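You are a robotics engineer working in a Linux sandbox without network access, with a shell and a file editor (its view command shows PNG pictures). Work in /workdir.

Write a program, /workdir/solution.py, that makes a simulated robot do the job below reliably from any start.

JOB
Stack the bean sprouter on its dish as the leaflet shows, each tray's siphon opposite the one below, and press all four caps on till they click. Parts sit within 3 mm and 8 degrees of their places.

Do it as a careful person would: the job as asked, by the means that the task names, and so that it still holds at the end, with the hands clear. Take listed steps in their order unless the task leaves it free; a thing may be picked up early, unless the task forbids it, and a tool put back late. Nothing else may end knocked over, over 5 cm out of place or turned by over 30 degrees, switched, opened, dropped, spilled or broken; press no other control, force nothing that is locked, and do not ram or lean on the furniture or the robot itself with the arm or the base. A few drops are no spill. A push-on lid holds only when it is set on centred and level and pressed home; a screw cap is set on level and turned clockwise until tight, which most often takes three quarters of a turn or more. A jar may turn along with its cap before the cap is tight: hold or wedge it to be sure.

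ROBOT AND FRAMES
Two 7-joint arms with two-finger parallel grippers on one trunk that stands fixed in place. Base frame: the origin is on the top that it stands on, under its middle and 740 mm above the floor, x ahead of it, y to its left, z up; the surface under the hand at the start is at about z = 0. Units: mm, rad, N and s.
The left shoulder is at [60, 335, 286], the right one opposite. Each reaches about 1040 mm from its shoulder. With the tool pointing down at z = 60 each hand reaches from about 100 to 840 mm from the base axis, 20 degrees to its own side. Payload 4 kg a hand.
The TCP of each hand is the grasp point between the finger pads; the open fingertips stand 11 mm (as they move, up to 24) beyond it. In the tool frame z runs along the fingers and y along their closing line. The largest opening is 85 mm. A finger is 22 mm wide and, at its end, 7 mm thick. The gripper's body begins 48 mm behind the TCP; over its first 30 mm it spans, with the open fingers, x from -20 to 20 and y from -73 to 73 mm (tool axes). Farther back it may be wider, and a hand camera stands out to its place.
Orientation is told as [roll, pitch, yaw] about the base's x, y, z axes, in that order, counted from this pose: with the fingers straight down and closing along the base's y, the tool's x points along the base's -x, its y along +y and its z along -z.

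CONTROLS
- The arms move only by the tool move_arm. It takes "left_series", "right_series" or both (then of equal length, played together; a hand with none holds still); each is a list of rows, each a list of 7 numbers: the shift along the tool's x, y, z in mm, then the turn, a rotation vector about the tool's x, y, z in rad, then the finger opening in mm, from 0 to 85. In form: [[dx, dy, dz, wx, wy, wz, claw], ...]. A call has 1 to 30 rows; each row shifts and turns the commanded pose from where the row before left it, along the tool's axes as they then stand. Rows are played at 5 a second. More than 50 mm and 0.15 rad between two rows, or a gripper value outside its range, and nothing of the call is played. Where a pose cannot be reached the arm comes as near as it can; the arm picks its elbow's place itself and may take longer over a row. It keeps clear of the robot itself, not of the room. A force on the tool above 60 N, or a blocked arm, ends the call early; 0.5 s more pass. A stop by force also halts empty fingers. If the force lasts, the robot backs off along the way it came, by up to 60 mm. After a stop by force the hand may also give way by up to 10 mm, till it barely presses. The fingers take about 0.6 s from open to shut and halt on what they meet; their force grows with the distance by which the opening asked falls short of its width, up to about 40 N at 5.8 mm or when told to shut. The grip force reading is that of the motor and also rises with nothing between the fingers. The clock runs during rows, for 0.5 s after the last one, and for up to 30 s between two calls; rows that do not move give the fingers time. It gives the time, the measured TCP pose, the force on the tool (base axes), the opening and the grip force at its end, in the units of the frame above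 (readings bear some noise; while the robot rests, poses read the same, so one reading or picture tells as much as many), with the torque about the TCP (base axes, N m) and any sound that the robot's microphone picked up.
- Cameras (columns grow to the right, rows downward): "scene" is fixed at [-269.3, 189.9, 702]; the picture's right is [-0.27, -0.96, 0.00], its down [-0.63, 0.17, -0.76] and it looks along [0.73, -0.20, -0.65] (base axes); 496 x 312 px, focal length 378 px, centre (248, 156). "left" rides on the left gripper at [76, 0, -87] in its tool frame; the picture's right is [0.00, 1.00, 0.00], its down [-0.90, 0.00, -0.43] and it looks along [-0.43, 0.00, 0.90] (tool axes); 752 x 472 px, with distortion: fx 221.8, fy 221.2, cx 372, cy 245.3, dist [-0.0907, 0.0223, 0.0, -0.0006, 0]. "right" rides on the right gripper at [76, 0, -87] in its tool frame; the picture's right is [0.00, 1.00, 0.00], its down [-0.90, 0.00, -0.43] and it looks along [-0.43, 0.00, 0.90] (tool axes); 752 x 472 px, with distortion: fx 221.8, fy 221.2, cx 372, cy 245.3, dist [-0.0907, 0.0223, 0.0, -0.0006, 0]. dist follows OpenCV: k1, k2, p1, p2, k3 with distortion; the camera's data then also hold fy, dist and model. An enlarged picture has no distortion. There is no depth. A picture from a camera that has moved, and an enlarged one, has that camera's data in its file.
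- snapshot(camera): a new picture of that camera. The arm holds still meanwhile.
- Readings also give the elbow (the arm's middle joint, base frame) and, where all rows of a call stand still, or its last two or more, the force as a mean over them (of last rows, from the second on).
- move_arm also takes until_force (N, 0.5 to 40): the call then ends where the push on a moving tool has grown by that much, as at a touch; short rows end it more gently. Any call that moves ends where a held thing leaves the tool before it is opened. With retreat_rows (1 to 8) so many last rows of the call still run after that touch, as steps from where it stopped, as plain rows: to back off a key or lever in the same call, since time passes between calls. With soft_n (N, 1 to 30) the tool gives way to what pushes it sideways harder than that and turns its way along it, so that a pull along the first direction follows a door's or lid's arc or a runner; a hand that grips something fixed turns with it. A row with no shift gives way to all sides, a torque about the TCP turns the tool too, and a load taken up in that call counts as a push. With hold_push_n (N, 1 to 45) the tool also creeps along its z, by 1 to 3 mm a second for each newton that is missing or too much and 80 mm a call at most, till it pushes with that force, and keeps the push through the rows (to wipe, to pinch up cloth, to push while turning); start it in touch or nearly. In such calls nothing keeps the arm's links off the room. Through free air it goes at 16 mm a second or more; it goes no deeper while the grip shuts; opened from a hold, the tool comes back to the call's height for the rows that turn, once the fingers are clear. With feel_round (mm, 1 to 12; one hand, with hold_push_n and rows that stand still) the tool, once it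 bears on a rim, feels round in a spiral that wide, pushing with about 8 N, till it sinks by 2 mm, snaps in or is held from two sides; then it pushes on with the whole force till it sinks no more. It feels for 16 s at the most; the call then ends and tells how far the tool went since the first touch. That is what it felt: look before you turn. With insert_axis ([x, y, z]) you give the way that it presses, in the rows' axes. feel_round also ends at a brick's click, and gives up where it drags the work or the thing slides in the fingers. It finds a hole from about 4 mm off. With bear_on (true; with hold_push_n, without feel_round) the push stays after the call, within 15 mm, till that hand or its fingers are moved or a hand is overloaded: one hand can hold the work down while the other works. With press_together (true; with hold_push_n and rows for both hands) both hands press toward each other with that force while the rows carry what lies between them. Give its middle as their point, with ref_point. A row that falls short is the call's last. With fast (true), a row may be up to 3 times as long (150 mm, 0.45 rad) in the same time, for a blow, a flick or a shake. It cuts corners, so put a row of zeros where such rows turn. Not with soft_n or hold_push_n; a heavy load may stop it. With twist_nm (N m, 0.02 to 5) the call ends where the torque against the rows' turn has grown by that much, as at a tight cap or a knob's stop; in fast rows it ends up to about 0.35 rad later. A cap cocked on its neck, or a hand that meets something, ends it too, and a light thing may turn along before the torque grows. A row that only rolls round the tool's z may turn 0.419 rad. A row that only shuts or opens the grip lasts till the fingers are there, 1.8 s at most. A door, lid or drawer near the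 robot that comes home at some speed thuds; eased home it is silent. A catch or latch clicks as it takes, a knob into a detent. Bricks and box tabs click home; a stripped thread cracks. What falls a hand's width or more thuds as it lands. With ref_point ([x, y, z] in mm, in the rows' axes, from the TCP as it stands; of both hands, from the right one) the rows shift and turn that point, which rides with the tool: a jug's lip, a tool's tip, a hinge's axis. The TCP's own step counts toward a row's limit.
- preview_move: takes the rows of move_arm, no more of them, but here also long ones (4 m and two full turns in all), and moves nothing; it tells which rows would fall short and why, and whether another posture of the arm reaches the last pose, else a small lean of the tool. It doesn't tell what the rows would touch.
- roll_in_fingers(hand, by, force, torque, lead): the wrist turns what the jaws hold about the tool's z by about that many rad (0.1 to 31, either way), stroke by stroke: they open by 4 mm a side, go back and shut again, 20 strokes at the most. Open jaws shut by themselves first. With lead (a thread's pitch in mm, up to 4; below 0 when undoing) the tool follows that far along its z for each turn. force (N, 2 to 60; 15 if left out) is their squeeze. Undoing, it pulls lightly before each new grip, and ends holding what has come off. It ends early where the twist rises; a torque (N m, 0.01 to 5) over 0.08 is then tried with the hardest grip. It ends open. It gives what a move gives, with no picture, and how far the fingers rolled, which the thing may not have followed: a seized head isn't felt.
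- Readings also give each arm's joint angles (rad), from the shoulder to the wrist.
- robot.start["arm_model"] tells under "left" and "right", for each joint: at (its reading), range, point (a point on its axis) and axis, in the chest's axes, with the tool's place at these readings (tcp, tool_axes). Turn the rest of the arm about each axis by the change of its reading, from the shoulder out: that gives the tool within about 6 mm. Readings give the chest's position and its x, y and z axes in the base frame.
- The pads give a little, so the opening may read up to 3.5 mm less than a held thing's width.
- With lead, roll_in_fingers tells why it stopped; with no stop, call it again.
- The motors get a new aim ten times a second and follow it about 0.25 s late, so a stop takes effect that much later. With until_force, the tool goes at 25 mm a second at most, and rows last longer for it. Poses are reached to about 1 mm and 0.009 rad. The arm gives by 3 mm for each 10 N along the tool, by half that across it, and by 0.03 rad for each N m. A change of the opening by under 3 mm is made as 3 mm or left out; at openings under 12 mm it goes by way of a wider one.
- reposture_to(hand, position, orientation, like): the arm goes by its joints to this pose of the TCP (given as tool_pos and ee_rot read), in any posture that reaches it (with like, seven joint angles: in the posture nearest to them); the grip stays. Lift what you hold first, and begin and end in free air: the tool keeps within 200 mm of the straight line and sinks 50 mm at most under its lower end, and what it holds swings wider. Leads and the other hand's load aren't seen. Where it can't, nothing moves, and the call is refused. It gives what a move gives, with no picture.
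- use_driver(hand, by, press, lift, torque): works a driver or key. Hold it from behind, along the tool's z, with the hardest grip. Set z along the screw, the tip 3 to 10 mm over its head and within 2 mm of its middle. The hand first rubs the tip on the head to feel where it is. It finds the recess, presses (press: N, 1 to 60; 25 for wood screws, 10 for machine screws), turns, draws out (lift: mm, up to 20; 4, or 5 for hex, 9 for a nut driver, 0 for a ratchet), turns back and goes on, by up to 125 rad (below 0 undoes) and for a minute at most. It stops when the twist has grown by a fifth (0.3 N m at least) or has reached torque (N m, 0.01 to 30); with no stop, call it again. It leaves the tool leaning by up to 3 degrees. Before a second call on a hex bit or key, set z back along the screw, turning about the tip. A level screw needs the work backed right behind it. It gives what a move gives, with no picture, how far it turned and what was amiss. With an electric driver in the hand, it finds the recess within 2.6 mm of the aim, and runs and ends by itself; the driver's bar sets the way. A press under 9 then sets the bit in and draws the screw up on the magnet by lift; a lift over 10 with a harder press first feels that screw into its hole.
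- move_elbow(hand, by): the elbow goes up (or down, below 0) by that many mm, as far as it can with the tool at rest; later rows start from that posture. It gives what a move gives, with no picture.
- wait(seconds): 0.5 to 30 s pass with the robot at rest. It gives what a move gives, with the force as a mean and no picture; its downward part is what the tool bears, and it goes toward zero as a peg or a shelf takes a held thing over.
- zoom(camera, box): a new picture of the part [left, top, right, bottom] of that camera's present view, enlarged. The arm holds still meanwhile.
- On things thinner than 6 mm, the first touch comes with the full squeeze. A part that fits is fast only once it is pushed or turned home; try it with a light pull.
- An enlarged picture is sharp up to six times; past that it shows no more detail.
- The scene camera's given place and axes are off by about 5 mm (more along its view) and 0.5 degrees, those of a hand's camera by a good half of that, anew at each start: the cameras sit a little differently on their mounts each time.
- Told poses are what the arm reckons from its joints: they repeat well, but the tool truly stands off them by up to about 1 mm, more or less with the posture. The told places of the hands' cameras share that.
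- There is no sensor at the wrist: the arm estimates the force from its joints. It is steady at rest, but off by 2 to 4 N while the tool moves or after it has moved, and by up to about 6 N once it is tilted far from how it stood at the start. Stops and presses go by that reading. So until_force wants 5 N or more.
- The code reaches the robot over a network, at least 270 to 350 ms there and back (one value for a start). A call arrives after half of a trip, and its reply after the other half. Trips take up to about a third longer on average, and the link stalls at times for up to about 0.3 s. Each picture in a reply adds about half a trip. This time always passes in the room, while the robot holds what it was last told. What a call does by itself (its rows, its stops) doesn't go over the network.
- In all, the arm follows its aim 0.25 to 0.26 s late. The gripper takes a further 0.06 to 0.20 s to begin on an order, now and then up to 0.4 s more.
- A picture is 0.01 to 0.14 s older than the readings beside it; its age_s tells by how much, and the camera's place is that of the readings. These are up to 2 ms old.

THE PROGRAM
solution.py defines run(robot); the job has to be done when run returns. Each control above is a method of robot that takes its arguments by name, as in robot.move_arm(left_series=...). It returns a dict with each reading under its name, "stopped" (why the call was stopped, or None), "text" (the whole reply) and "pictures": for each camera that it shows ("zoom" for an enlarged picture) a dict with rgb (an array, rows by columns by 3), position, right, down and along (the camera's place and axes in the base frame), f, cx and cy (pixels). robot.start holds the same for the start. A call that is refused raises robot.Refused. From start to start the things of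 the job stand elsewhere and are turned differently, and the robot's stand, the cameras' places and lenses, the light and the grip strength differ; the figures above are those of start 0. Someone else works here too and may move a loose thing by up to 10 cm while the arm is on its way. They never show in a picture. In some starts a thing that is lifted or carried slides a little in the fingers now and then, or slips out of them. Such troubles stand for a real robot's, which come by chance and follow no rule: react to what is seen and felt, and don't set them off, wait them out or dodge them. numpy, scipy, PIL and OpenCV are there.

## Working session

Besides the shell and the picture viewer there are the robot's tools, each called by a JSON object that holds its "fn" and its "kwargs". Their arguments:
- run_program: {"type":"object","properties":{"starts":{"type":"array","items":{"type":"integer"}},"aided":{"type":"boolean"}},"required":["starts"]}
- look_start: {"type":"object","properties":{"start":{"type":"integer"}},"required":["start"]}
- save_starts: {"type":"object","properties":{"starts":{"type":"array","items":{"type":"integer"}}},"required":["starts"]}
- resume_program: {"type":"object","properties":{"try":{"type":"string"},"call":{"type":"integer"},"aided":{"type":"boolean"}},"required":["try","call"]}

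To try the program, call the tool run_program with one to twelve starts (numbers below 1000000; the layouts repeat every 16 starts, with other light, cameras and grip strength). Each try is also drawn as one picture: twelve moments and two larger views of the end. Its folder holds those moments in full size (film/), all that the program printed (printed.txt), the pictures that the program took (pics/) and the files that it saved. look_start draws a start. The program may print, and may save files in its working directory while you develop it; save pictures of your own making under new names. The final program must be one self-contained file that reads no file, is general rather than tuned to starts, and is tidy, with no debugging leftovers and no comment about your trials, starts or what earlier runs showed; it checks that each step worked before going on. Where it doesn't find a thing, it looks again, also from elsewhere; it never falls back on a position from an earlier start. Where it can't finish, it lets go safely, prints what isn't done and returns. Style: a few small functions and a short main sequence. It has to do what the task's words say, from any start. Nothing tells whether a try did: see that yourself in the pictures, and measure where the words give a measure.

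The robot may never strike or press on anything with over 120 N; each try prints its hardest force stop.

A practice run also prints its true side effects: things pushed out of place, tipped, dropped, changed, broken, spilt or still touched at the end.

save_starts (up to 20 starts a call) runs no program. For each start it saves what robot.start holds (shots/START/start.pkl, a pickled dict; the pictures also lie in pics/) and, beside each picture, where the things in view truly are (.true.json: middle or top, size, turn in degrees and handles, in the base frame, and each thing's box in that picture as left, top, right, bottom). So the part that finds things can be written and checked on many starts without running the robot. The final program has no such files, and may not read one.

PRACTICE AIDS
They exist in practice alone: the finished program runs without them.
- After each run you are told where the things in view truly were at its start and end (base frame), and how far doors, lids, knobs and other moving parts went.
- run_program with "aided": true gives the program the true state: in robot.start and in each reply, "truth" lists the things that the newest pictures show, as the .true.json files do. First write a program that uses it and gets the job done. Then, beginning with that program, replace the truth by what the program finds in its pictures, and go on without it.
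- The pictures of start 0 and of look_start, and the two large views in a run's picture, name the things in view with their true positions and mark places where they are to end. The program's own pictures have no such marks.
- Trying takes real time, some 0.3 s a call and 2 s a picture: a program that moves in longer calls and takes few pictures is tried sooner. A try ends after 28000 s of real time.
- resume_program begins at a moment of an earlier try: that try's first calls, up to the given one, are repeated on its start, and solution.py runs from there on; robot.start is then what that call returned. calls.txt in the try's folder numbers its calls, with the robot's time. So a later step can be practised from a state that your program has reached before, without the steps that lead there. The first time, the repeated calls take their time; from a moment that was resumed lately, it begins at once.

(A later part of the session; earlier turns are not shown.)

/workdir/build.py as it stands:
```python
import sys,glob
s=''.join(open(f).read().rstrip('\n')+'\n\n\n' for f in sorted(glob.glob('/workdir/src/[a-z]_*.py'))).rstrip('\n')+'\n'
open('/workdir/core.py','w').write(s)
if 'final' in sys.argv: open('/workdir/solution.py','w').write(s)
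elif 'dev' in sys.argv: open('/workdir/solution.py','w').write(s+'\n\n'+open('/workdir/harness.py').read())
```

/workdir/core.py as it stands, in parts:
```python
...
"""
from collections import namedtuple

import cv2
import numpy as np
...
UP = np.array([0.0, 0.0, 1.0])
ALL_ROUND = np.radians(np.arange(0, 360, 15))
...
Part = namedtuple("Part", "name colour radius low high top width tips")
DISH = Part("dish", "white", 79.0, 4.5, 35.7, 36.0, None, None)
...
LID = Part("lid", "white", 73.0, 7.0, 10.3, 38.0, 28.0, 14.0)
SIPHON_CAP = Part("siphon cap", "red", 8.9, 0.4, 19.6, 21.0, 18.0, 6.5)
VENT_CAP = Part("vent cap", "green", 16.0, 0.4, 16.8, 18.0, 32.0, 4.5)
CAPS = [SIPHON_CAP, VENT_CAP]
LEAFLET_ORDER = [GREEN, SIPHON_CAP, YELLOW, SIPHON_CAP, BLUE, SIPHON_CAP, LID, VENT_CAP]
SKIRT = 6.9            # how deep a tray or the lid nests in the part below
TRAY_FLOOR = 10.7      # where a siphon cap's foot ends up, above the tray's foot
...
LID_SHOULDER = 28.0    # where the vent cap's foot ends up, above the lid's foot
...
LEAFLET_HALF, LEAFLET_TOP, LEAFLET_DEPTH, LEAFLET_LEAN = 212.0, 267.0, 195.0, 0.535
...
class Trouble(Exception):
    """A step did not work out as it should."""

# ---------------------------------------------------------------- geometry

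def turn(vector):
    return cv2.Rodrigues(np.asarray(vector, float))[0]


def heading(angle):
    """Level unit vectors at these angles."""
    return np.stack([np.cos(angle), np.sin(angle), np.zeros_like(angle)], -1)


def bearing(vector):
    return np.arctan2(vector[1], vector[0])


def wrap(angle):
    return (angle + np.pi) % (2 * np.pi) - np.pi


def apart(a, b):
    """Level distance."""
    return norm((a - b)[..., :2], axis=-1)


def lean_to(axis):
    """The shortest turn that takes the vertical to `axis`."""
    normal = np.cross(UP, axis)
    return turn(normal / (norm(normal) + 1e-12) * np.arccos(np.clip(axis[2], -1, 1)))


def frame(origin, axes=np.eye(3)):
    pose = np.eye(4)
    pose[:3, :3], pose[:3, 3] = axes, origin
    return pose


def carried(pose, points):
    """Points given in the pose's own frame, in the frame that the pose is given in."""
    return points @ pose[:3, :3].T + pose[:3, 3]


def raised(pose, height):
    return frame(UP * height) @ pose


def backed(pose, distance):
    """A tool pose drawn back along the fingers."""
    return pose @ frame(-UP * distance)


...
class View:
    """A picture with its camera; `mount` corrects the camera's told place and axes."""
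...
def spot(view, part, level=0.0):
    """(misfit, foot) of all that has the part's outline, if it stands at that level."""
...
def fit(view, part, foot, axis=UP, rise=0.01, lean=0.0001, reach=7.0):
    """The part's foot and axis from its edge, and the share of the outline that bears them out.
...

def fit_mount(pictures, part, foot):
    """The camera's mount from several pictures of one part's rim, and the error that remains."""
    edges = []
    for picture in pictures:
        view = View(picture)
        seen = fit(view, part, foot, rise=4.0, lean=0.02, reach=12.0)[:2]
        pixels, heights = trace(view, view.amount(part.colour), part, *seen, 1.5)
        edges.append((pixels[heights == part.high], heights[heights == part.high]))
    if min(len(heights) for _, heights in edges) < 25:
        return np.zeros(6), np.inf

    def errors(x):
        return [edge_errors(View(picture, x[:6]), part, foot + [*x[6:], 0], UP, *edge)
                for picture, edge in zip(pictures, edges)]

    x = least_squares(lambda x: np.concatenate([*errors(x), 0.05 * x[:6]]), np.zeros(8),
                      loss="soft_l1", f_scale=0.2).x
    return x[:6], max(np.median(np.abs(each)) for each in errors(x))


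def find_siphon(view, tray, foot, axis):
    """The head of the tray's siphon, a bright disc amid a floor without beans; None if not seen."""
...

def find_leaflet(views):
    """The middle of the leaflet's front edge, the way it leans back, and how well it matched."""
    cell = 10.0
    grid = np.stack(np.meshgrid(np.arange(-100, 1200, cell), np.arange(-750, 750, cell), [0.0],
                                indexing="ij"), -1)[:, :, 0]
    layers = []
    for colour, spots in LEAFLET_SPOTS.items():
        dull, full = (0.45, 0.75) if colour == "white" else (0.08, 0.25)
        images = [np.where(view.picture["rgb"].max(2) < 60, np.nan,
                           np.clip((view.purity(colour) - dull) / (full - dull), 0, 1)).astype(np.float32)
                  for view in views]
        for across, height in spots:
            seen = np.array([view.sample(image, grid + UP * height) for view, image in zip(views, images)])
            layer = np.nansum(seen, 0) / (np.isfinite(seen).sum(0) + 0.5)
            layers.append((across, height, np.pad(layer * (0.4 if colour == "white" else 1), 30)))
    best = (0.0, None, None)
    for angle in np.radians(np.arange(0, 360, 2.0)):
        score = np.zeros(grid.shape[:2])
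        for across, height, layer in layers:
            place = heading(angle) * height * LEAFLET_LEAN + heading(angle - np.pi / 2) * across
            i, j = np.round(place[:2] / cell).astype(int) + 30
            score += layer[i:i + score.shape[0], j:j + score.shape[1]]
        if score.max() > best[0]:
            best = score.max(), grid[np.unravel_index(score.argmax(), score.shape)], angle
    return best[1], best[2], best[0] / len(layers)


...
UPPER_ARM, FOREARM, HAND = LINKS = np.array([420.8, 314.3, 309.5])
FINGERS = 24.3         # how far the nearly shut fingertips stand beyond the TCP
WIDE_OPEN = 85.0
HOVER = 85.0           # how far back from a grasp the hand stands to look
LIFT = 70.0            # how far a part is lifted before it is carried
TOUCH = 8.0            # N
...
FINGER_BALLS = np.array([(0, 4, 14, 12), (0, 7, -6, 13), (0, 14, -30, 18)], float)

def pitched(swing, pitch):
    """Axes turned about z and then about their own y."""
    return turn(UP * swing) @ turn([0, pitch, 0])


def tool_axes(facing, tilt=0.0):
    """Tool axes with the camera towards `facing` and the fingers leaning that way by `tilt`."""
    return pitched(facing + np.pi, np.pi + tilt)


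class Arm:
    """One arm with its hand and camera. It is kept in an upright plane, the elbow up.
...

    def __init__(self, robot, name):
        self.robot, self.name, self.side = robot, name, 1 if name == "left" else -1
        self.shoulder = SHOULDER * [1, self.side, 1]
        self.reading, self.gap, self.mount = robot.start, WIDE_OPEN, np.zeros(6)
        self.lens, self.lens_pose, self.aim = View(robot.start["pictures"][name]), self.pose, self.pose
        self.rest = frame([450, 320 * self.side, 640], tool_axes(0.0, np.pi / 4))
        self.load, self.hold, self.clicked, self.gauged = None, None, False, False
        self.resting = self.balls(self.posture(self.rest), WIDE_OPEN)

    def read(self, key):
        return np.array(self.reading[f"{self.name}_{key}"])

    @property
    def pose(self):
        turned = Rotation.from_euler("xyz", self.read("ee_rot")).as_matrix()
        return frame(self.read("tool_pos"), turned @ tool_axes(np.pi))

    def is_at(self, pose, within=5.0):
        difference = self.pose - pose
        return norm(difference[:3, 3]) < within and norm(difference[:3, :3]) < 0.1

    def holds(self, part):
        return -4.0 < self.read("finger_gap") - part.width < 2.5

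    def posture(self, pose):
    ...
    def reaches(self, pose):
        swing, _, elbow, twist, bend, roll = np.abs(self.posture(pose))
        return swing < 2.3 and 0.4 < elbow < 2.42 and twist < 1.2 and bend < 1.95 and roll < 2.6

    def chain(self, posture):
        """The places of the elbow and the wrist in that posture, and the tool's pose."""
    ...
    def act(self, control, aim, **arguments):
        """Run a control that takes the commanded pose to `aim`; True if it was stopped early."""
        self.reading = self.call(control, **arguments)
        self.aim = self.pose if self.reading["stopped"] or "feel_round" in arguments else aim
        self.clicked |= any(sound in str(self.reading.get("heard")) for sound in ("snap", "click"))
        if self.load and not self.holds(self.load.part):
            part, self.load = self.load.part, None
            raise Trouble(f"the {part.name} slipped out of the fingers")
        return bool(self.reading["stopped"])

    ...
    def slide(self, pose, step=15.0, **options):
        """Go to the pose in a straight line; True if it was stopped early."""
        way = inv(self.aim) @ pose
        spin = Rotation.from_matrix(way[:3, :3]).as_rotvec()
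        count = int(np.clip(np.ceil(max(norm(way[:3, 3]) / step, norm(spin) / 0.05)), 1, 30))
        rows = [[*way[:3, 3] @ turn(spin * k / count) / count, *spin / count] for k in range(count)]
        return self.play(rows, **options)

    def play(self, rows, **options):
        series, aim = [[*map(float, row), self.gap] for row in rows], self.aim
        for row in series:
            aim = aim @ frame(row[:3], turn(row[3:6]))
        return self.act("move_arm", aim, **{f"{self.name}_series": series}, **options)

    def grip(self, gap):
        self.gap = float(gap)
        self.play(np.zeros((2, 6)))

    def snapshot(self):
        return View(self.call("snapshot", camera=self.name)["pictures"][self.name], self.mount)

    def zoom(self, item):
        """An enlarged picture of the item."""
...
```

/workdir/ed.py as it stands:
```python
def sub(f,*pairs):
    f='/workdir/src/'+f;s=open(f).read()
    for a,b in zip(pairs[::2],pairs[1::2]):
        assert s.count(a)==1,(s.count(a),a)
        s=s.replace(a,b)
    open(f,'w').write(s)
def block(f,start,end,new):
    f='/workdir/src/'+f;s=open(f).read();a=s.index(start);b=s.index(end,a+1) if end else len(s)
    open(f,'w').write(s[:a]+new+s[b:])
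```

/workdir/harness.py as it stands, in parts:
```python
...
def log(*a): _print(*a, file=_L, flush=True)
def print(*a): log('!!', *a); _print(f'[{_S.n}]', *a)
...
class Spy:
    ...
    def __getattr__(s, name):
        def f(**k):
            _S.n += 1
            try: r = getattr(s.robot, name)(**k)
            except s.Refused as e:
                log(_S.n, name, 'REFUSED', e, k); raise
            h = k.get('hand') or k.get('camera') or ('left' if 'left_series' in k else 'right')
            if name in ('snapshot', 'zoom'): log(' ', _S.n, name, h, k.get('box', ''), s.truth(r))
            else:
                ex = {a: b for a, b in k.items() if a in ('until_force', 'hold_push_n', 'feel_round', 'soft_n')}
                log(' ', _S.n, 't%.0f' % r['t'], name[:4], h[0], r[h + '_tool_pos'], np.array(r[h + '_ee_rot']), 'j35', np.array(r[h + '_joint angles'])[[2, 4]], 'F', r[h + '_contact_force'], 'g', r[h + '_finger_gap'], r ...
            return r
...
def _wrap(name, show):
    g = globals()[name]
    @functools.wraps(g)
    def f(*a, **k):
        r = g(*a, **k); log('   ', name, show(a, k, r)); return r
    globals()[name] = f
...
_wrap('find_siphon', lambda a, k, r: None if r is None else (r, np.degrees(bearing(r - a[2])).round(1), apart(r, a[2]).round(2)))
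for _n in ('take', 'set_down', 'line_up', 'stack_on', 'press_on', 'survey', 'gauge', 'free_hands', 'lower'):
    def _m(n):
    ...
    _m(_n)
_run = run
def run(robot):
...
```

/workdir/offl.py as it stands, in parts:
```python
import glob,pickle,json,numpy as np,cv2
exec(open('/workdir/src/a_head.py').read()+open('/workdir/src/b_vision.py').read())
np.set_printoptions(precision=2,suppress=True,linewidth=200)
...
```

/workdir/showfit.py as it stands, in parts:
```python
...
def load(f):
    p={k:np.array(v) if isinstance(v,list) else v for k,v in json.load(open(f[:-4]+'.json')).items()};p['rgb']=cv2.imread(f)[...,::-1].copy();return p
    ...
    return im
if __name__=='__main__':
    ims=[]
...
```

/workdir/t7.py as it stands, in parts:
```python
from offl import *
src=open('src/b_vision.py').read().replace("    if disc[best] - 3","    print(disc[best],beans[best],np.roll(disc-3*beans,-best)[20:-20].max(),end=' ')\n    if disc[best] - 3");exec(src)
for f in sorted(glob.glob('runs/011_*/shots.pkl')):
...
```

```bash
cd /workdir && cp -r src keep/src_v2 && python3 - <<'E'
from ed import *
sub('a_head.py',
'Part("siphon cap", "red", 8.9, 0.4, 19.6,','Part("siphon cap", "red", 9.0, 0.5, 19.8,',
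'Part("vent cap", "green", 16.0, 0.4, 16.8,','Part("vent cap", "green", 15.8, 0.5, 16.7,',
'''def lean_to(axis):''','''def pitched(swing, pitch):
    """Axes turned about z and then about their own y."""
    return turn(UP * swing) @ turn([0, pitch, 0])


def lean_to(axis):''')
sub('c_arm.py','''def pitched(swing, pitch):
    """Axes turned about z and then about their own y."""
    return turn(UP * swing) @ turn([0, pitch, 0])


''','',
'''    def __init__(self, robot, name):
        self.robot, self.name, self.side = robot, name, 1 if name == "left" else -1
''','''    def __init__(self, robot, name, room):
        self.robot, self.name, self.room = robot, name, room
        self.side = 1 if name == "left" else -1
''',
'''    def read(self, key):''','''    @property
    def other(self):
        return next(arm for arm in self.room.arms if arm is not self)

    def read(self, key):''',
''' or "feel_round" in arguments else''',''' else''')
E
cat > src/d_room.py <<'E'
# ---------------------------------------------------------------- the table and what is on it

# The robot's own stands, as upright cylinders (x, y, radius, top), and its camera pole as balls.
STANDS = np.array([(-12, 0, 53, 52), (23, 0, 28, 106), (-30, 0, 34, 106), (-95, 0, 40, 106),
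                   (60, 330, 56, 340), (60, -330, 56, 340)], float)
POLE = np.linspace((-10, 0, 100, 26), (-190, 0, 700, 30), 24)


class Item:
    """A part and its pose: the origin at its foot, z along its axis, x towards a tray's siphon."""

    def __init__(self, part, foot):
        self.part, self.pose = part, frame(foot)
        self.siphon, self.capped = None, False

    @property
    def foot(self):
        return self.pose[:3, 3]

    @property
    def axis(self):
        return self.pose[:3, 2]

    @property
    def yaw(self):
        return bearing(self.pose[:3, 0])

    @property
    def upright(self):
        return self.axis[2] > 0.7

    @property
    def base(self):
        """The point under its middle on which it rests, even if it has toppled."""
        if self.upright:
            return self.foot
        half = self.part.top / 2
        return self.foot + self.axis * half - UP * (half if self.axis[2] < -0.7 else self.part.radius)

    def place(self, view, foot, axis):
        """Take on the measured foot and axis, and the turn that the view shows a tray to have."""
        yaw = self.yaw
        siphon = find_siphon(view, self.part, foot, axis) if self.part in TRAYS and not self.capped else None
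        if siphon is not None:
            local = (siphon - foot) @ lean_to(axis)
            yaw, self.siphon = bearing(local), norm(local[:2])
        self.pose = frame(foot, lean_to(axis) @ turn(UP * yaw))

    def settle(self, level):
        """It stands upright at that level."""
        self.pose = frame([*self.foot[:2], level], turn(UP * self.yaw))


def part_balls(part, pose):
    """Balls (x, y, z, radius) that cover a part."""
    if part in CAPS:
        return np.r_[carried(pose, UP * part.top / 2), part.radius + 4][None]
    centres = np.r_[heading(ALL_ROUND[::2]) * (part.radius - 22), [[0, 0, 0]]] + UP * 23
    return np.c_[carried(pose, centres), np.full(len(centres), 25.0)]


class Room:
    """The arms and what is known around them: the leaflet, the wall, the loose parts, the stack."""

    def __init__(self, robot):
        self.arms = [Arm(robot, name, self) for name in ("left", "right")]
        self.leaflet, self.wall = None, None
        self.loose, self.stack, self.todo = [], [], list(LEAFLET_ORDER)

    def place_leaflet(self, views):
        """Find the leaflet, which also tells on which side the wall is."""
        front, angle, score = find_leaflet(views)
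        if score > 0.25:
            self.leaflet = frame(front, turn(UP * angle))
            normal = heading(np.round(angle / (np.pi / 2)) * np.pi / 2)
            rear = carried(self.leaflet, np.array([LEAFLET_DEPTH, 0, 0]))
            self.wall = normal, max(rear @ normal, 410.0)

    def leaflet_gaps(self, points):
        back, across, height = carried(inv(self.leaflet), points).T
        slope = np.hypot(1, LEAFLET_LEAN)
        front = (height * LEAFLET_LEAN - back) / slope
        beyond = np.where(front > 0, (back * LEAFLET_LEAN + height) / slope - LEAFLET_TOP * slope,
                          np.maximum(height - LEAFLET_TOP, back - LEAFLET_DEPTH))
        return norm(np.maximum([front, beyond, np.abs(across) - LEAFLET_HALF], 0), axis=0) - 15

    def gaps(self, points, without=()):
        """How far each point is from the nearest thing but the table and the arms."""
        items = [(*item.base[:2], item.part.radius, item.base[2] + item.part.top)
                 for item in self.loose + self.stack if item not in without]
        cylinders = np.array([*STANDS, *items])
        beside = apart(points[:, None], cylinders[:, :3]) - cylinders[:, 2]
        above = points[:, 2:] - cylinders[:, 3]
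        outside = np.hypot(np.maximum(beside, 0), np.maximum(above, 0))
        gaps = [(outside + np.minimum(np.maximum(beside, above), 0)).min(1),
                (norm(points[:, None] - POLE[:, :3], axis=-1) - POLE[:, 3]).min(1)]
        if self.leaflet is not None:
            gaps += [self.leaflet_gaps(points), self.wall[1] - points @ self.wall[0]]
        return np.min(gaps, 0)

    def clearance(self, balls, without=()):
        return (self.gaps(balls[:, :3], without) - balls[:, 3]).min()

    def around(self, item):
        """The item and what it stands in or on."""
        return [other for other in self.loose + self.stack if apart(other.base, item.base) < other.part.radius]

    def sightings(self, views, part, level=0.0, without=()):
        """(weight, foot) of the places where the views show such a part, the surest first."""
        found = [(misfit, foot) for view in views for misfit, foot in spot(view, part, level)
                 if -90 < foot[0] < 1100 and abs(foot[1]) < 620
                 and self.gaps(np.linspace(foot + UP * part.top, view.origin, 40), without).min() > -8]
        places = []
        for misfit, foot in sorted(found, key=lambda entry: entry[0]):
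            place = next((place for place in places if apart(place[1], foot) < 20), None)
            if place:
                place[0] += 1.5 - misfit
            else:
                places.append([1.5 - misfit, foot])
        return sorted(places, key=lambda place: -place[0])

    def strays(self, views, part):
        """Sightings of such a part on the stack, or of a cap that has fallen into a loose tray."""
        hosts = [(host, TRAY_FLOOR) for host in self.loose if part in CAPS and host.part in TRAYS]
        hosts += [(top, self.seat(part)[2] - top.foot[2]) for top in self.stack[-1:]]
        return [place for host, rise in hosts
                for place in self.sightings(views, part, host.foot[2] + rise, self.around(host))
                if apart(place[1], host.foot) < 65]

    def take_stock(self, views):
        """Find the stack and the loose parts anew; True if all of them are well seen."""
        self.loose, weights = [], []
        top = self.stack[-1] if self.stack else Item(DISH, np.zeros(3))
        for weight, foot in self.sightings(views, top.part, top.foot[2], self.stack)[:1]:
            self.stack = self.stack or [top]
            self.shift_stack(foot)
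            weights.append(weight)
        for part in sorted(dict.fromkeys(self.todo), key=lambda part: -part.radius):
            places = self.sightings(views, part) + (self.strays(views, part) if part is self.todo[0] else [])
            for weight, foot in sorted(places, key=lambda place: -place[0])[:self.todo.count(part)]:
                self.loose.append(Item(part, foot))
                weights.append(weight)
        return len(weights) > len(self.todo) and min(weights) > 0.9

    def notice(self, view, wanted):
        """Follow the wanted item, and whatever has plainly been moved, to where the view shows it."""
        for item in self.loose + self.stack[-1:]:
            twins = [other.base for other in self.loose if other is not item and other.part is item.part]
            places = [(apart(foot, item.base), weight, foot)
                      for weight, foot in self.sightings([view], item.part, item.base[2], self.around(item))
                      if all(apart(foot, twin) > 15 for twin in twins)]
            distance, weight, foot = min(places, key=lambda place: place[0], default=(np.inf, 0, None))
            if distance < 130 and (item is wanted and distance > 4 or distance > 20 and weight > 0.9):
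                if item in self.stack:
                    self.shift_stack(foot)
                else:
                    item.pose = frame(foot - item.base) @ item.pose

    def shift_stack(self, foot):
        """The stack's top is seen there: it has play in its nest, but past that all has moved."""
        shift = (foot - self.stack[-1].foot) * [1, 1, 0]
        for item in self.stack if norm(shift) > 3.5 else self.stack[-1:]:
            item.pose = frame(shift) @ item.pose

    def seat(self, part):
        """Where the part's foot belongs on the stack; trays and lid keep to the dish's axis."""
        top = self.stack[-1]
        if part is SIPHON_CAP:
            return carried(top.pose, np.array([top.siphon, 0, TRAY_FLOOR]))
        if part is VENT_CAP:
            return top.foot + UP * LID_SHOULDER
        astray = (self.stack[0].foot - top.foot) * [1, 1, 0]
        return top.foot + astray / max(1.0, norm(astray)) + UP * (top.part.top - SKIRT)
E
rm src/e_job.py
cat > src/e_move.py <<'E'
# ---------------------------------------------------------------- getting about

def clearance(arm, posture, gap, without=(), under_way=False):
    """How far the arm is from everything, the other arm at rest included.

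    Under way, what it holds counts too, and the fingers must keep off the table.
    """
    balls, other = arm.balls(posture, gap, under_way), arm.other.resting
    between = norm(balls[:, None, :3] - other[:, :3], axis=-1) - balls[:, 3:] - other[:, 3]
    lowest = balls if under_way else balls[:-2 * len(FINGER_BALLS)]
    return min(arm.room.clearance(balls, without), between.min() - 15, (lowest[:, 2] - lowest[:, 3]).min() - 15)


def rate(arm, poses, gap, without=()):
    """How good these poses are for the arm; -inf if one is out of reach or touches something."""
    if not all(arm.reaches(pose) for pose in poses):
        return -np.inf
    postures = [arm.posture(pose) for pose in poses]
    spare = min(clearance(arm, posture, gap, without) for posture in postures)
    _, _, elbow, twist, _, roll = postures[0]
    effort = (2 * abs(elbow - 1.5) + 2 * abs(twist) + abs(roll)
              + 1.5 * np.abs(postures[0] - arm.posture(arm.pose)).sum())
    return min(spare, 20) - effort if spare > 3 else -np.inf


def routes(arm, goal):
    """Lists of poses that lead to the goal, the lowest and plainest first."""
    here = arm.pose
    middle = (arm.posture(here) + arm.posture(goal)) / 2
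    for height in (0, 160, 210, 260, 320, 380, 440):
        rise, fall = ([raised(pose, height - pose[2, 3])] * int(pose[2, 3] < height - 10) for pose in (here, goal))
        vias = [[]]
        for swing in (middle[0], 0.0, -0.5 * arm.side):
            wrist = frame(arm.shoulder + heading(swing) * 330, arm.chain([swing, *middle[1:]])[2][:3, :3])
            via = backed(wrist, -HAND)
            vias.append([raised(via, max(height, min(here[2, 3], goal[2, 3], 160)) - via[2, 3])])
        for via in vias:
            if all(arm.reaches(pose) for pose in rise + via + fall):
                yield rise + via + fall + [goal]


def travel(arm, goal):
    """Take the arm to the goal through free air, with the other arm out of the way."""
    if arm.is_at(goal):
        return
    if goal is not arm.rest:
        travel(arm.other, arm.other.rest)
    gap, best, legs = max(arm.gap, arm.read("finger_gap")), 2.0, None
    for route in routes(arm, goal):
        postures = [arm.posture(pose) for pose in [arm.pose] + route]
        clearances = [clearance(arm, posture, gap, under_way=True)
                      for leg in zip(postures, postures[1:]) for posture in np.linspace(*leg, 25)]
        spare = min(clearances) - min(clearances[0], clearances[-1], 25) + 20
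        if spare > best:
            best, legs = spare, list(zip(postures, postures[1:], route))
        if spare > 17:
            break
    if legs is None:
        raise Trouble(f"there is no free way for the {arm.name} arm")
    for start, end, pose in legs:
        pieces = int(np.abs(end - start)[:4].max() / 0.8) + 1
        for posture in np.linspace(start, end, pieces + 1)[1:-1]:
            arm.swing(arm.chain(posture)[2])
        arm.swing(pose)


# ---------------------------------------------------------------- looking

# Where a hand goes to look over the table: x, y to its own side, z, and the camera's side.
LOOKOUTS = [(400, 270, 400, 0.0), (430, 200, 400, np.pi / 2), (430, 200, 400, -np.pi / 2),
            (620, 150, 330, 1.9), (300, 120, 330, 1.0), (450, 420, 300, 0.0)]

# From where a hand looks at the dish to gauge its camera: the dish in the tool frame, and the roll.
GAUGE_VIEWS = [((0, 0, 90), -1.9), ((0, 0, 90), 0.0), ((0, 0, 90), 1.9),
               ((0, 110, 170), 0.8), ((-100, -60, 170), -0.8)]


def first_look(room):
    """Lift the hands over everything and turn them about; the views on the way."""
    for arm in room.arms:
        arm.slide(raised(arm.pose, 400 - arm.pose[2, 3]), step=30)
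    views = [arm.snapshot() for arm in room.arms]
    for arm in sorted(room.arms, key=lambda arm: -abs(arm.pose[1, 3])):
        sideways = -arm.side * np.sign(arm.read("joint angles")[6]) * np.pi / 2
        for x, y, facing in ((430, 230, sideways), (400, 270, 0.0)):
            arm.swing(frame([x, y * arm.side, 400], tool_axes(facing)))
            views.append(arm.snapshot())
    return views


def survey(room, views=()):
    """Look over the table from more and more places till all that is needed is well seen."""
    views = list(views)
    for x, y, z, facing in LOOKOUTS:
        if views and room.leaflet is None:
            room.place_leaflet(views)
        if views and room.take_stock(views) and room.leaflet is not None:
            return
        for arm in room.arms:
            pose = frame([x, y * arm.side, z], tool_axes(facing * arm.side))
            if rate(arm, [pose], WIDE_OPEN) > -np.inf:
                travel(arm, pose)
                views.append(arm.snapshot())
    room.take_stock(views)


def viewpoint(arm, item, offsets, facings=ALL_ROUND):
    """The best pose that has the middle of the item's top at one of these tool-frame offsets."""
    top = item.foot + UP * item.part.top
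    poses = [frame(top, tool_axes(facing)) @ frame(-np.array(offset)) for offset in offsets for facing in facings]
    return best_of((rate(arm, [pose], arm.gap), pose) for pose in poses)


def gauge_poses(arm, item):
    """Poses from which the hand's camera sees the item from several sides."""
    for offset, roll in GAUGE_VIEWS:
        facings = bearing(item.foot - arm.shoulder) + roll + np.array([0, -0.4, 0.4])
        poses = [viewpoint(arm, item, [offset + UP * rise], facings) for rise in (0, 50, 110)]
        yield from [pose for pose in poses if pose is not None][:1]


def gauge(arm):
    """Find how the hand's camera truly sits, from views of the stack's rim."""
    top, pictures = arm.room.stack[-1], []
    for pose in gauge_poses(arm, top):
        travel(arm, pose)
        if not pictures:
            arm.room.notice(arm.snapshot(), top)
        pictures.append(arm.zoom(top).picture)
    mount, error = fit_mount(pictures, top.part, top.foot)
    if error > 0.5:
        raise Trouble(f"the {arm.name} camera could not be gauged")
    arm.mount, arm.gauged = mount, True


def measure(arm, item):
    """Measure a tray, the lid or the dish from where the hand stands."""
    arm.room.notice(arm.snapshot(), item)
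    view, seated = arm.zoom(item), item in arm.room.stack
    foot, axis, share = fit(view, item.part, item.foot, item.axis, 2.0, 0.0001 if seated else 0.05)
    if share < 0.4:
        raise Trouble(f"the {item.part.name} is not to be seen where it was")
    level = item.foot[2] if seated else 0.0
    if seated:
        arm.room.shift_stack(foot)
    item.place(view, foot, axis)
    if seated or abs(foot[2]) < 2.5 and norm(axis[:2]) < 0.025:
        item.settle(level)


def measure_cap(arm, item):
    """Measure a loose cap, which may stand, lie or be upside down."""
    arm.room.notice(arm.snapshot(), item)
    pose = find_cap(arm.zoom(item), item.part, item.base, item.axis)
    if pose is None:
        raise Trouble(f"the {item.part.name} is not to be seen where it was")
    item.pose = pose


def measure_hold(arm):
    """Measure how the held item sits in the fingers."""
    item = arm.load
    item.pose = arm.pose @ arm.hold
    view, lean = arm.zoom(item), 0.001 if item.part in CAPS else 0.05
    foot, axis, share = fit(view, item.part, item.foot, item.axis, 3.0, lean, reach=10.0)
    if share < 0.25:
        raise Trouble(f"the {item.part.name} sits badly in the fingers")
    item.place(view, foot, axis)
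    arm.hold = inv(arm.pose) @ item.pose
E
cat > src/f_plan.py <<'E'
# ---------------------------------------------------------------- planning

TILTS = np.radians([-35, -28, -20, -12, 0, 12, 24, 34, 42, 49, 55, 62])
TABLE_SPOTS = np.mgrid[150:800:33, -330:331:33, :1].reshape(3, -1).T.astype(float)


def grasp_pose(item, facing, tilt):
    """The tool's pose with the ends of the pads on the item's axis, clear of what lies below."""
    axes = lean_to(item.axis if item.upright else UP) @ tool_axes(facing, tilt)
    across, _, along = item.axis @ axes
    height = (item.part.tips if item.upright else 2.5) - 10 * along + 11 * abs(across)
    pose = backed(frame(item.foot + item.axis * height, axes), FINGERS - 10)
    lowest = backed(pose, -FINGERS)[2, 3] - 11 * abs(axes[2, 0])
    return raised(pose, max(0.0, item.base[2] + 2.5 - lowest))


def along_wall(pose, foot, tray):
    """Whether fingers that reach to that spot in the tray open along its wall, where there is room."""
    return abs(pose[:3, 1] @ heading(bearing(foot - tray.foot))) < 0.43


def grasps(room, item, tilts):
    """(rating, arm, pose) of the ways in which a hand can take the item, the best first."""
    without, ways = room.around(item), []
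    trays = [other for other in without if other.part in TRAYS and item.part in CAPS]
    for arm, tilt in product(room.arms, tilts):
        ahead = bearing(item.foot - arm.shoulder) + np.array([0, -0.2, 0.2, -0.45, 0.45, -0.8, 0.8])
        lengthwise = bearing(item.axis) + np.array([0, np.pi])
        for facing in lengthwise if abs(item.axis[2]) < 0.7 else ahead if tilt else ALL_ROUND:
            pose = grasp_pose(item, facing, tilt)
            rating = rate(arm, [backed(pose, HOVER), pose, raised(pose, LIFT)], item.part.width + 18, without)
            if rating > -np.inf and all(along_wall(pose, item.base, tray) for tray in trays):
                ways.append((rating - 8 * abs(np.sin(tilt)), arm, pose))
    return sorted(ways, key=lambda way: -way[0])


def seating(arm, item, hold):
    """The best pose for the tool to seat the item when it holds it so; None if there is none."""
    top, seat = arm.room.stack[-1], arm.room.seat(item.part)
    keyed = item.siphon is not None and top.part in TRAYS
    poses = [frame(seat, turn(UP * yaw)) @ inv(hold) for yaw in ([top.yaw + np.pi] if keyed else ALL_ROUND)]
    return best_of((rate(arm, [raised(pose, 40), pose], item.part.width + 12, [item, *arm.room.stack]), pose)
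                   for pose in poses if item.part is not SIPHON_CAP or along_wall(pose, seat, top))


def direct_way(room, item):
    """(arm, grasp) to take the item from above and seat it; None if there is no such way."""
    for _, arm, pose in grasps(room, item, [0]) if item.upright else []:
        if seating(arm, item, inv(pose) @ item.pose) is not None:
            return arm, pose


def handy_spots(room, item):
    """Free places on the table, the nearest first, from which a hand can take the item to the stack."""
    trial = Item(item.part, np.zeros(3))
    hold = inv(grasp_pose(trial, 0.0, 0.0))
    arms = [arm for arm in room.arms if seating(arm, trial, hold) is not None]

    def handy(arm, foot):
        poses = [grasp_pose(Item(item.part, foot), facing, 0.0) for facing in ALL_ROUND[::3]]
        return 300 < apart(foot, arm.shoulder) < 675 and 4 <= sum(
            rate(arm, [backed(pose, HOVER), pose], item.part.width + 30, [item]) > -np.inf for pose in poses)

    return [foot for foot in sorted(TABLE_SPOTS, key=lambda foot: apart(foot, item.foot))
            if room.clearance(part_balls(item.part, frame(foot)), [item]) > 25
            and any(handy(arm, foot) for arm in arms)]


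def can_stand(hold):
    """Whether the hand can lean far enough to stand up what it holds so."""
    return TILTS[0] - 0.1 < np.arctan2(hold[0, 2], -hold[2, 2]) < TILTS[-1] + 0.1


def setting_down(arm, item, hold, spots):
    """The tool's pose that sets the item on the first of the spots within the arm's reach.

    A cap that it cannot stand up is laid down with its top outwards, from where it can be.
    """
    closing, stands = hold[1, :3], can_stand(hold)
    resting = np.eye(4) if stands else frame(UP * item.part.radius, turn(closing * np.pi / 2))
    for foot in spots:
        yaw = bearing(foot - arm.shoulder) - bearing(closing) + np.pi / 2
        pose = frame(foot, turn(UP * yaw)) @ resting @ inv(hold)
        if (stands or apart(foot, arm.shoulder) < 520) and rate(
                arm, [backed(pose, HOVER), raised(pose, LIFT), pose], item.part.width + 18, [item]) > -np.inf:
            return pose


def detour(room, item):
    """(arm, grasp) to take the item in any way and set it down handier."""
    spots = handy_spots(room, item)
    ways = [(arm, pose, inv(pose) @ item.pose) for _, arm, pose in grasps(room, item, TILTS)]
    for arm, pose, hold in sorted(ways, key=lambda way: not can_stand(way[2])):
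        if setting_down(arm, item, hold, spots) is not None:
            return arm, pose
    raise Trouble(f"no hand can get at the {item.part.name}")
E
cat > src/g_job.py <<'E'
# ---------------------------------------------------------------- handling

def approach(room, item):
    """Hover over the item till it is measured from the hand that will take it; that hand and its grasp."""
    looked = None
    for _ in range(6):
        arm, grasp = direct_way(room, item) or detour(room, item)
        if looked is arm and arm.is_at(backed(grasp, HOVER), 20):
            return arm, grasp
        travel(arm, backed(grasp, HOVER))
        (measure_cap if item.part in CAPS else measure)(arm, item)
        looked = arm
    raise Trouble(f"the {item.part.name} keeps moving")


def take(arm, item, grasp):
    """Close in from the hover, grip the item and lift it."""
    arm.gap = item.part.width + 18
    arm.slide(backed(grasp, 55))
    if arm.slide(grasp, step=4, until_force=TOUCH):
        raise Trouble(f"the fingers met something on the way to the {item.part.name}")
    arm.grip(0)
    if not arm.holds(item.part):
        raise Trouble(f"the fingers missed the {item.part.name}")
    arm.room.loose.remove(item)
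    arm.load, arm.hold = item, inv(arm.pose) @ item.pose
    arm.slide(raised(arm.pose, LIFT), step=10)


def lower(arm, pose):
    """Lower the tool to the pose till it bears; by how much it stays above it."""
    if not arm.slide(raised(pose, 22), step=5, until_force=TOUCH):
        arm.slide(raised(pose, -4), step=2, until_force=TOUCH)
    return arm.pose[2, 3] - pose[2, 3]


def release(arm):
    item, arm.load = arm.load, None
    item.pose = arm.pose @ arm.hold
    arm.room.loose.append(item)
    arm.grip(item.part.width + 12)


def withdraw(arm):
    arm.slide(backed(arm.pose, 50), step=10)
    arm.gap = WIDE_OPEN
    arm.slide(backed(arm.pose, HOVER - 50))


def set_down(arm):
    """Put the held item on a free spot of the table."""
    item = arm.load
    item.pose = arm.pose @ arm.hold
    pose = setting_down(arm, item, arm.hold, handy_spots(arm.room, item))
    if pose is None:
        raise Trouble(f"there is no room to set the {item.part.name} down")
    travel(arm, raised(pose, LIFT))
    if lower(arm, pose) > 12:
        arm.slide(raised(pose, LIFT))
        raise Trouble(f"something lies where the {item.part.name} was to be set down")
    release(arm)
    item.pose = pose @ arm.hold
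    withdraw(arm)


def free_hands(room):
    """Set down what is held and lift the hands clear."""
    for arm in room.arms:
        if arm.load:
            set_down(arm)
        elif arm.gap < WIDE_OPEN:
            arm.grip(min(arm.read("finger_gap") + 12, WIDE_OPEN - 1))
            withdraw(arm)


def fetch(room, part):
    """Get such a part into a hand that can seat it; that hand."""
    items = [item for item in room.loose if item.part is part]
    if not items:
        raise Trouble(f"the {part.name} was not found")
    item = min(items, key=lambda item: (item.base[2] < 5, apart(item.base, room.stack[-1].foot)))
    for _ in range(5):
        arm, grasp = approach(room, item)
        direct = direct_way(room, item)
        take(arm, item, grasp)
        if direct:
            return arm
        set_down(arm)
    raise Trouble(f"the {part.name} could not be brought near")


# ---------------------------------------------------------------- the job

def seat_pose(arm):
    """The tool's pose that seats the held item."""
    pose = seating(arm, arm.load, arm.hold)
    if pose is None:
        raise Trouble(f"the {arm.name} hand cannot seat the {arm.load.part.name}")
    return pose


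def line_up(arm):
    """Look at the stack and the held item once more; the tool's pose that seats the item."""
    top, lookout = arm.room.stack[-1], raised(seat_pose(arm), 50)
    if arm.load.part not in CAPS:
        beside = [(90, 145, 140), (90, -145, 140)]
        lookout = viewpoint(arm, top, beside, [bearing(lookout[:3, 0])])
        lookout = viewpoint(arm, top, beside) if lookout is None else lookout
        if lookout is None:
            raise Trouble("there is no place from which to see the stack")
    travel(arm, lookout)
    measure(arm, top)
    travel(arm, raised(seat_pose(arm), 50))
    measure_hold(arm)
    return seat_pose(arm)


def stack_on(arm):
    """Set the held tray or lid on the stack and see that it sits right."""
    room, item, top = arm.room, arm.load, arm.room.stack[-1]
    pose = line_up(arm)
    if lower(arm, pose) > 4.5:
        arm.slide(raised(pose, 50))
        raise Trouble(f"the {item.part.name} did not go down into the {top.part.name}")
    release(arm)
    withdraw(arm)
    measure(arm, item)
    seat = room.seat(item.part)
    turned = abs(wrap(item.yaw - top.yaw - np.pi)) if item.part in TRAYS and top.part in TRAYS else 0.0
    if norm(item.foot - seat) > 2.5 or norm(item.axis[:2]) > 0.025 or turned > np.radians(4):
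        raise Trouble(f"the {item.part.name} does not sit right")
    item.settle(seat[2])
    room.loose.remove(item)
    room.stack.append(item)


def slip_on(arm, pose):
    """Lower the held cap over its spigot; where it catches on the head, try round the lowest spot."""
    lowest, centre, aim = np.inf, pose, pose
    for attempt in range(16):
        short = lower(arm, aim)
        if -3 < short < 4:
            return
        if not 0 < short < 21:
            break
        if short < lowest:
            lowest, centre = short, frame((arm.pose - pose)[:3, 3] * [1, 1, 0]) @ pose
        aim = frame(1.3 * heading(2.4 * attempt)) @ centre
    arm.slide(raised(pose, 50))
    raise Trouble(f"the {arm.load.part.name} did not go over its spigot")


def press(arm, item):
    """Push on the cap with the shut fingertips, harder and harder till it clicks."""
    top = [*item.foot[:2], arm.room.seat(item.part)[2] + item.part.top + FINGERS]
    on_top = frame(top, tool_axes(bearing(arm.pose[:3, 0])))
    arm.slide(raised(on_top, 10), step=8)
    arm.grip(0)
    arm.slide(raised(on_top, -3), step=2, until_force=TOUCH)
    # The push leans towards the shoulder, or the arm would creep outwards and drag the tray along.
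    way = 0.085 * heading(bearing(arm.shoulder - item.foot)) - UP
    step = np.r_[3 * way @ on_top[:3, :3], 0, 0, 0]
    for steps in range(1, 15):
        arm.play([step / 2] * 2)
        if arm.clicked or arm.read("contact_force")[2] > 48 or arm.pose[2, 3] < on_top[2, 3] - 5:
            break
    arm.play([-step] * (steps + 1))


def press_on(arm):
    """Set the held cap on its spigot and press it home."""
    item, pose = arm.load, line_up(arm)
    arm.clicked = False
    slip_on(arm, pose)
    release(arm)
    if not arm.clicked:
        press(arm, item)
    withdraw(arm)
    if not arm.clicked:
        raise Trouble(f"the {item.part.name} did not click")
    arm.room.loose.remove(item)
    arm.room.stack[-1].capped = True


def add(room, part):
    """Do the leaflet's next step; after a mishap, look over the table and try again."""
    for attempt in range(6):
        try:
            if attempt:
                free_hands(room)
                survey(room)
            if not room.stack:
                raise Trouble("the dish was not found")
            for arm in room.arms:
                if not arm.gauged:
                    gauge(arm)
            (press_on if part in CAPS else stack_on)(fetch(room, part))
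            room.todo.remove(part)
            return
        except Trouble as trouble:
            print(f"Trouble: {trouble}.")
    raise Trouble(f"the {part.name} could not be put on")


def run(robot):
    room = Room(robot)
    try:
        survey(room, first_look(room))
        for part in LEAFLET_ORDER:
            add(room, part)
        print("The sprouter is stacked and all four caps have clicked.")
    except Trouble as trouble:
        print(f"Giving up: {trouble}. Not put on: {', '.join(part.name for part in room.todo)}.")
    try:
        free_hands(room)
        for arm in room.arms:
            travel(arm, arm.rest)
    except Trouble as trouble:
        print(f"The hands could not be put to rest: {trouble}.")
E
python3 - <<'E'
from ed import *
sub('a_head.py','from collections import namedtuple\n','from collections import namedtuple\nfrom itertools import product\n',
'''# ---------------------------------------------------------------- geometry
''','''def best_of(rated):
    """Of (rating, thing) pairs, the thing that is rated highest; None if all are rated -inf."""
    rating, thing = max(rated, key=lambda entry: entry[0], default=(-np.inf, None))
    return thing if rating > -np.inf else None


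# ---------------------------------------------------------------- geometry
''')
sub('b_vision.py','''    if min(len(heights) for _, heights in edges) < 25:''','''    if len(edges) < 4 or min(len(heights) for _, heights in edges) < 25:''',
'''def find_leaflet(views):''','''def find_cap(view, cap, base, axis):
    foot, _, share = fit(view, cap, base)
    return frame(foot) if share > 0.4 else None


def find_leaflet(views):''')
s=open('harness.py').read()
a=s.index("for _n in (");b=s.index("_run = run")
s=s[:a]+'''for _n in ('approach', 'take', 'set_down', 'line_up', 'stack_on', 'press_on', 'survey', 'gauge', 'free_hands', 'lower'):
    def _m(n):
        g = globals()[n]
        def f(*a, **k):
            log('>', n, *[x.part.name + str(x.foot) if isinstance(x, Item) else x.name if isinstance(x, Arm) else x[:3, 3] if isinstance(x, np.ndarray) else '' for x in a])
            r = g(*a, **k)
            if n == 'survey': log('  stock', [(i.part.name, i.foot.round().astype(int).tolist()) for i in a[0].stack + a[0].loose])
            if n == 'lower': log('  short by %.1f' % r)
            return r
        globals()[n] = f
    _m(_n)
_wrap('find_cap', lambda a, k, r: None if r is None else (r[:3, 3], r[:3, 2]))
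'''+s[b:]
open('harness.py','w').write(s)
E
cat > mock.py <<'E'
import sys,time,pickle,glob,numpy as np
from core import *
import core
from tools_truth import start
np.set_printoptions(precision=2,suppress=True,linewidth=200)
class Mock:
    class Refused(Exception): pass
    def __init__(s,i):
        s.start=start(i%16);s.r={k:v for k,v in s.start.items() if k!='pictures'};s.n=0;s.room=None;s.t=0;s.width=0
    def setp(s,h,T):
        s.r=dict(s.r);s.r[h+'_tool_pos']=T[:3,3].tolist();s.r[h+'_ee_rot']=Rotation.from_matrix(T[:3,:3]@tool_axes(np.pi).T).as_euler('xyz').tolist();s.n+=1;s.r['heard']=None
    def arm(s,h): return s.room.arms[h=='right']
    def move_arm(s,**k):
        h='left' if 'left_series' in k else 'right';a=s.arm(h);T=a.aim
        for r in k[h+'_series']: T=T@frame(r[:3],turn(r[3:6]))
        s.setp(h,T);g=r[6];s.r[h+'_finger_gap']=max(g,s.width);s.r['heard']='snap';s.t+=.8+.2*len(k[h+'_series'])
        if not a.reaches(T) and s.room.stack: print('   slide out of reach',h,T[:3,3],a.posture(T))
        return s.r
    def reposture_to(s,hand,position,orientation,like):
        a=s.arm(hand);q=a.posture(a.pose)
        T=frame(position,Rotation.from_euler('xyz',orientation).as_matrix()@tool_axes(np.pi));s.setp(hand,T);s.t+=1.5+2.8*np.abs(a.posture(T)-q).max()
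        if V: print('    swing',hand,np.round(position),a.posture(T))
        return s.r
def layout(i):
    f=glob.glob(f'runs/01[01]_start{16+i%16}/snaps.pkl')[0];S,T=pickle.load(open(f,'rb'));return [View(s['pic']) for s in S],T
V='-v' in sys.argv;TOPPLE='-t' in sys.argv
SD,LOW=core.set_down,core.lower
def go(i,jitter=0):
    m=Mock(i);room=m.room=Room(m);views,T=layout(i)
    for a in room.arms: a.swing(frame([400,270*a.side,400],tool_axes(0.)))
    room.place_leaflet(views);ok=room.take_stock(views);rng=np.random.default_rng(i)
    print('layout',i,len(room.loose),room.stack[0].foot[:2].round(),end=' ')
    if jitter:
        for it in room.loose+room.stack:
            for _ in range(20):
                p=it.pose.copy();p[:2,3]+=rng.uniform(-jitter,jitter,2)
                if room.clearance(part_balls(it.part,p),[it])>8: it.pose=p;break
    if TOPPLE:
        for it in room.loose:
            if it.part in CAPS: it.pose=frame(it.foot+UP*it.part.radius,pitched(rng.uniform(0,6.28),np.pi/2)) if rng.random()<.7 else frame(it.foot+UP*it.part.top,pitched(0,np.pi))
    def measure(arm,item,*a,**k):
        m.width=item.part.width or 0
        if arm.load: m.width=arm.load.part.width
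        if item.part in TRAYS and item.siphon is None: item.siphon=45.0;item.pose=frame(item.foot,turn(UP*rng.uniform(0,6.28)))
        if item.part not in CAPS and item.foot[2]>10 and item not in room.stack: item.pose[2,3]=room.seat(item.part)[2]
    core.measure=core.measure_cap=measure;core.measure_hold=lambda arm:None;core.lower=lambda a,p:LOW(a,raised(p,4))+4
    class Z: picture=None
    for a in room.arms: a.snapshot=lambda:None;a.zoom=lambda it:Z
    room.notice=lambda *a:None
    def survey(*a): raise KeyError
    core.survey=survey
    core.fit_mount=lambda p,*a:((len(p)<5 and print('G%d'%len(p),end=' ')) or np.zeros(6),0)
    def set_down(arm):
        it=arm.load;f=it.foot.copy();t=np.degrees(np.arccos(-arm.pose[2,2]));z=it.axis[2];SD(arm);print(f'[{it.part.name[:2]} {arm.name[0]} {t:.0f} {f[0]:.0f},{f[1]:.0f}'+(f' {z:.0f}>{it.axis[2]:.0f}]' if z<.9 else ']'),end=' ')
    core.set_down=set_down;t0=time.time()
    try:
        for part in LEAFLET_ORDER: add(room,part)
        for arm in room.arms: travel(arm,arm.rest)
    except (Trouble,KeyError) as t: print('FAIL',t,[(it.foot.round(),it.axis) for it in room.loose if it.part is room.todo[0]])
    print('sim %.0f cpu %.0f'%(m.t,time.time()-t0),flush=True)
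if __name__=='__main__':
    for i in [int(x) for x in sys.argv[1:] if x.isdigit()] or range(16): go(i,60 if i>=16 else 0)
E
python3 build.py dev; python3 mock.py 12 4; python3 mock.py -t 2
```

```text
layout 12 8 [483. -96.] Trouble: no hand can get at the green tray.
FAIL  [(array([973., -62.,   0.]), array([0., 0., 1.]))]
sim 82 cpu 2
layout 4 8 [350.  97.] Trouble: no hand can get at the siphon cap.
FAIL  [(array([ 241., -372.,    0.]), array([0., 0., 1.]))]
sim 254 cpu 4
layout 2 8 [497.  67.] Trouble: no hand can get at the siphon cap.
FAIL  [(array([ 449., -148.,   21.]), array([ 0.,  0., -1.])), (array([ 402., -161.,    9.]), array([-0.81, -0.59,  0.  ])), (array([774.,  42.,  21.]), array([ 0.,  0., -1.]))]
sim 110 cpu 5
```

```bash
cd /workdir && sed -i 's/bearing(closing) + np.pi \/ 2/bearing(closing) - np.pi \/ 2/' src/f_plan.py && python3 build.py dev; python3 mock.py 12 4; python3 mock.py -t 2 3
```

```text
layout 12 8 [483. -96.] [gr r 49 973,-62] [ye l 12 709,-49] [si l 55 1007,153] sim 464 cpu 15
layout 4 8 [350.  97.] [si r 20 241,-372] [ve r 12 224,399] sim 419 cpu 17
layout 2 8 [497.  67.] Trouble: there is no free way for the left arm.
Trouble: there is no free way for the left arm.
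Trouble: there is no free way for the left arm.
Trouble: there is no free way for the left arm.
Trouble: there is no free way for the left arm.
Trouble: there is no free way for the left arm.
FAIL the siphon cap could not be put on [(array([ 402., -161.,    9.]), array([-0.81, -0.59,  0.  ])), (array([774.,  42.,  21.]), array([ 0.,  0., -1.]))]
sim 133 cpu 21
layout 3 8 [202. 146.] Trouble: no hand can get at the siphon cap.
FAIL  [(array([310.,  35.,  21.]), array([ 0.,  0., -1.])), (array([ 233., -228.,    9.]), array([0.83, 0.56, 0.  ])), (array([240., 529.,   9.]), array([-0.99,  0.13,  0.  ]))]
sim 111 cpu 3
```

```bash
cd /workdir && python3 - <<'E'
from mock import *
m=Mock(3);room=m.room=Room(m);arm=room.arms[1]
it=Item(SIPHON_CAP,np.zeros(3));it.pose=frame([450,-200,21.],pitched(0,np.pi))
for t in (-35,-28):
    g=grasp_pose(it,0.,np.radians(t));hold=inv(g)@it.pose;print(t,g[:3,3],np.degrees(np.arctan2(hold[0,2],-hold[2,2])),can_stand(hold))
    closing=hold[1,:3]
    for s in (1,-1):
        resting=frame(UP*9,turn(closing*s*np.pi/2));yaw=0-bearing(closing)-np.pi/2
        p=frame([500,-330,0],turn(UP*yaw))@resting@inv(hold);print(' ',s,'tool z',p[:3,2],'x',p[:3,0],'axis',(p@hold)[:3,2],p[:3,3],'bearing y',bearing(p[:3,1]))
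E
```

```text
-35 [ 458.2 -200.    32.1] 145.0 False
  1 tool z [-0.82 -0.    0.57] x [-0.57 -0.   -0.82] axis [-1. -0. -0.] [ 511.1 -330.     0.8] bearing y -1.5707963267948966
  -1 tool z [ 0.82  0.   -0.57] x [0.57 0.   0.82] axis [ 1.  0. -0.] [ 488.9 -330.    17.2] bearing y -1.5707963267948966
-28 [ 456.71 -200.     34.79] 152.0 False
  1 tool z [-0.88 -0.    0.47] x [-0.47 -0.   -0.88] axis [-1. -0.  0.] [ 513.79 -330.      2.29] bearing y -1.5707963267948966
  -1 tool z [ 0.88  0.   -0.47] x [0.47 0.   0.88] axis [1. 0. 0.] [ 486.21 -330.     15.71] bearing y -1.5707963267948966
```

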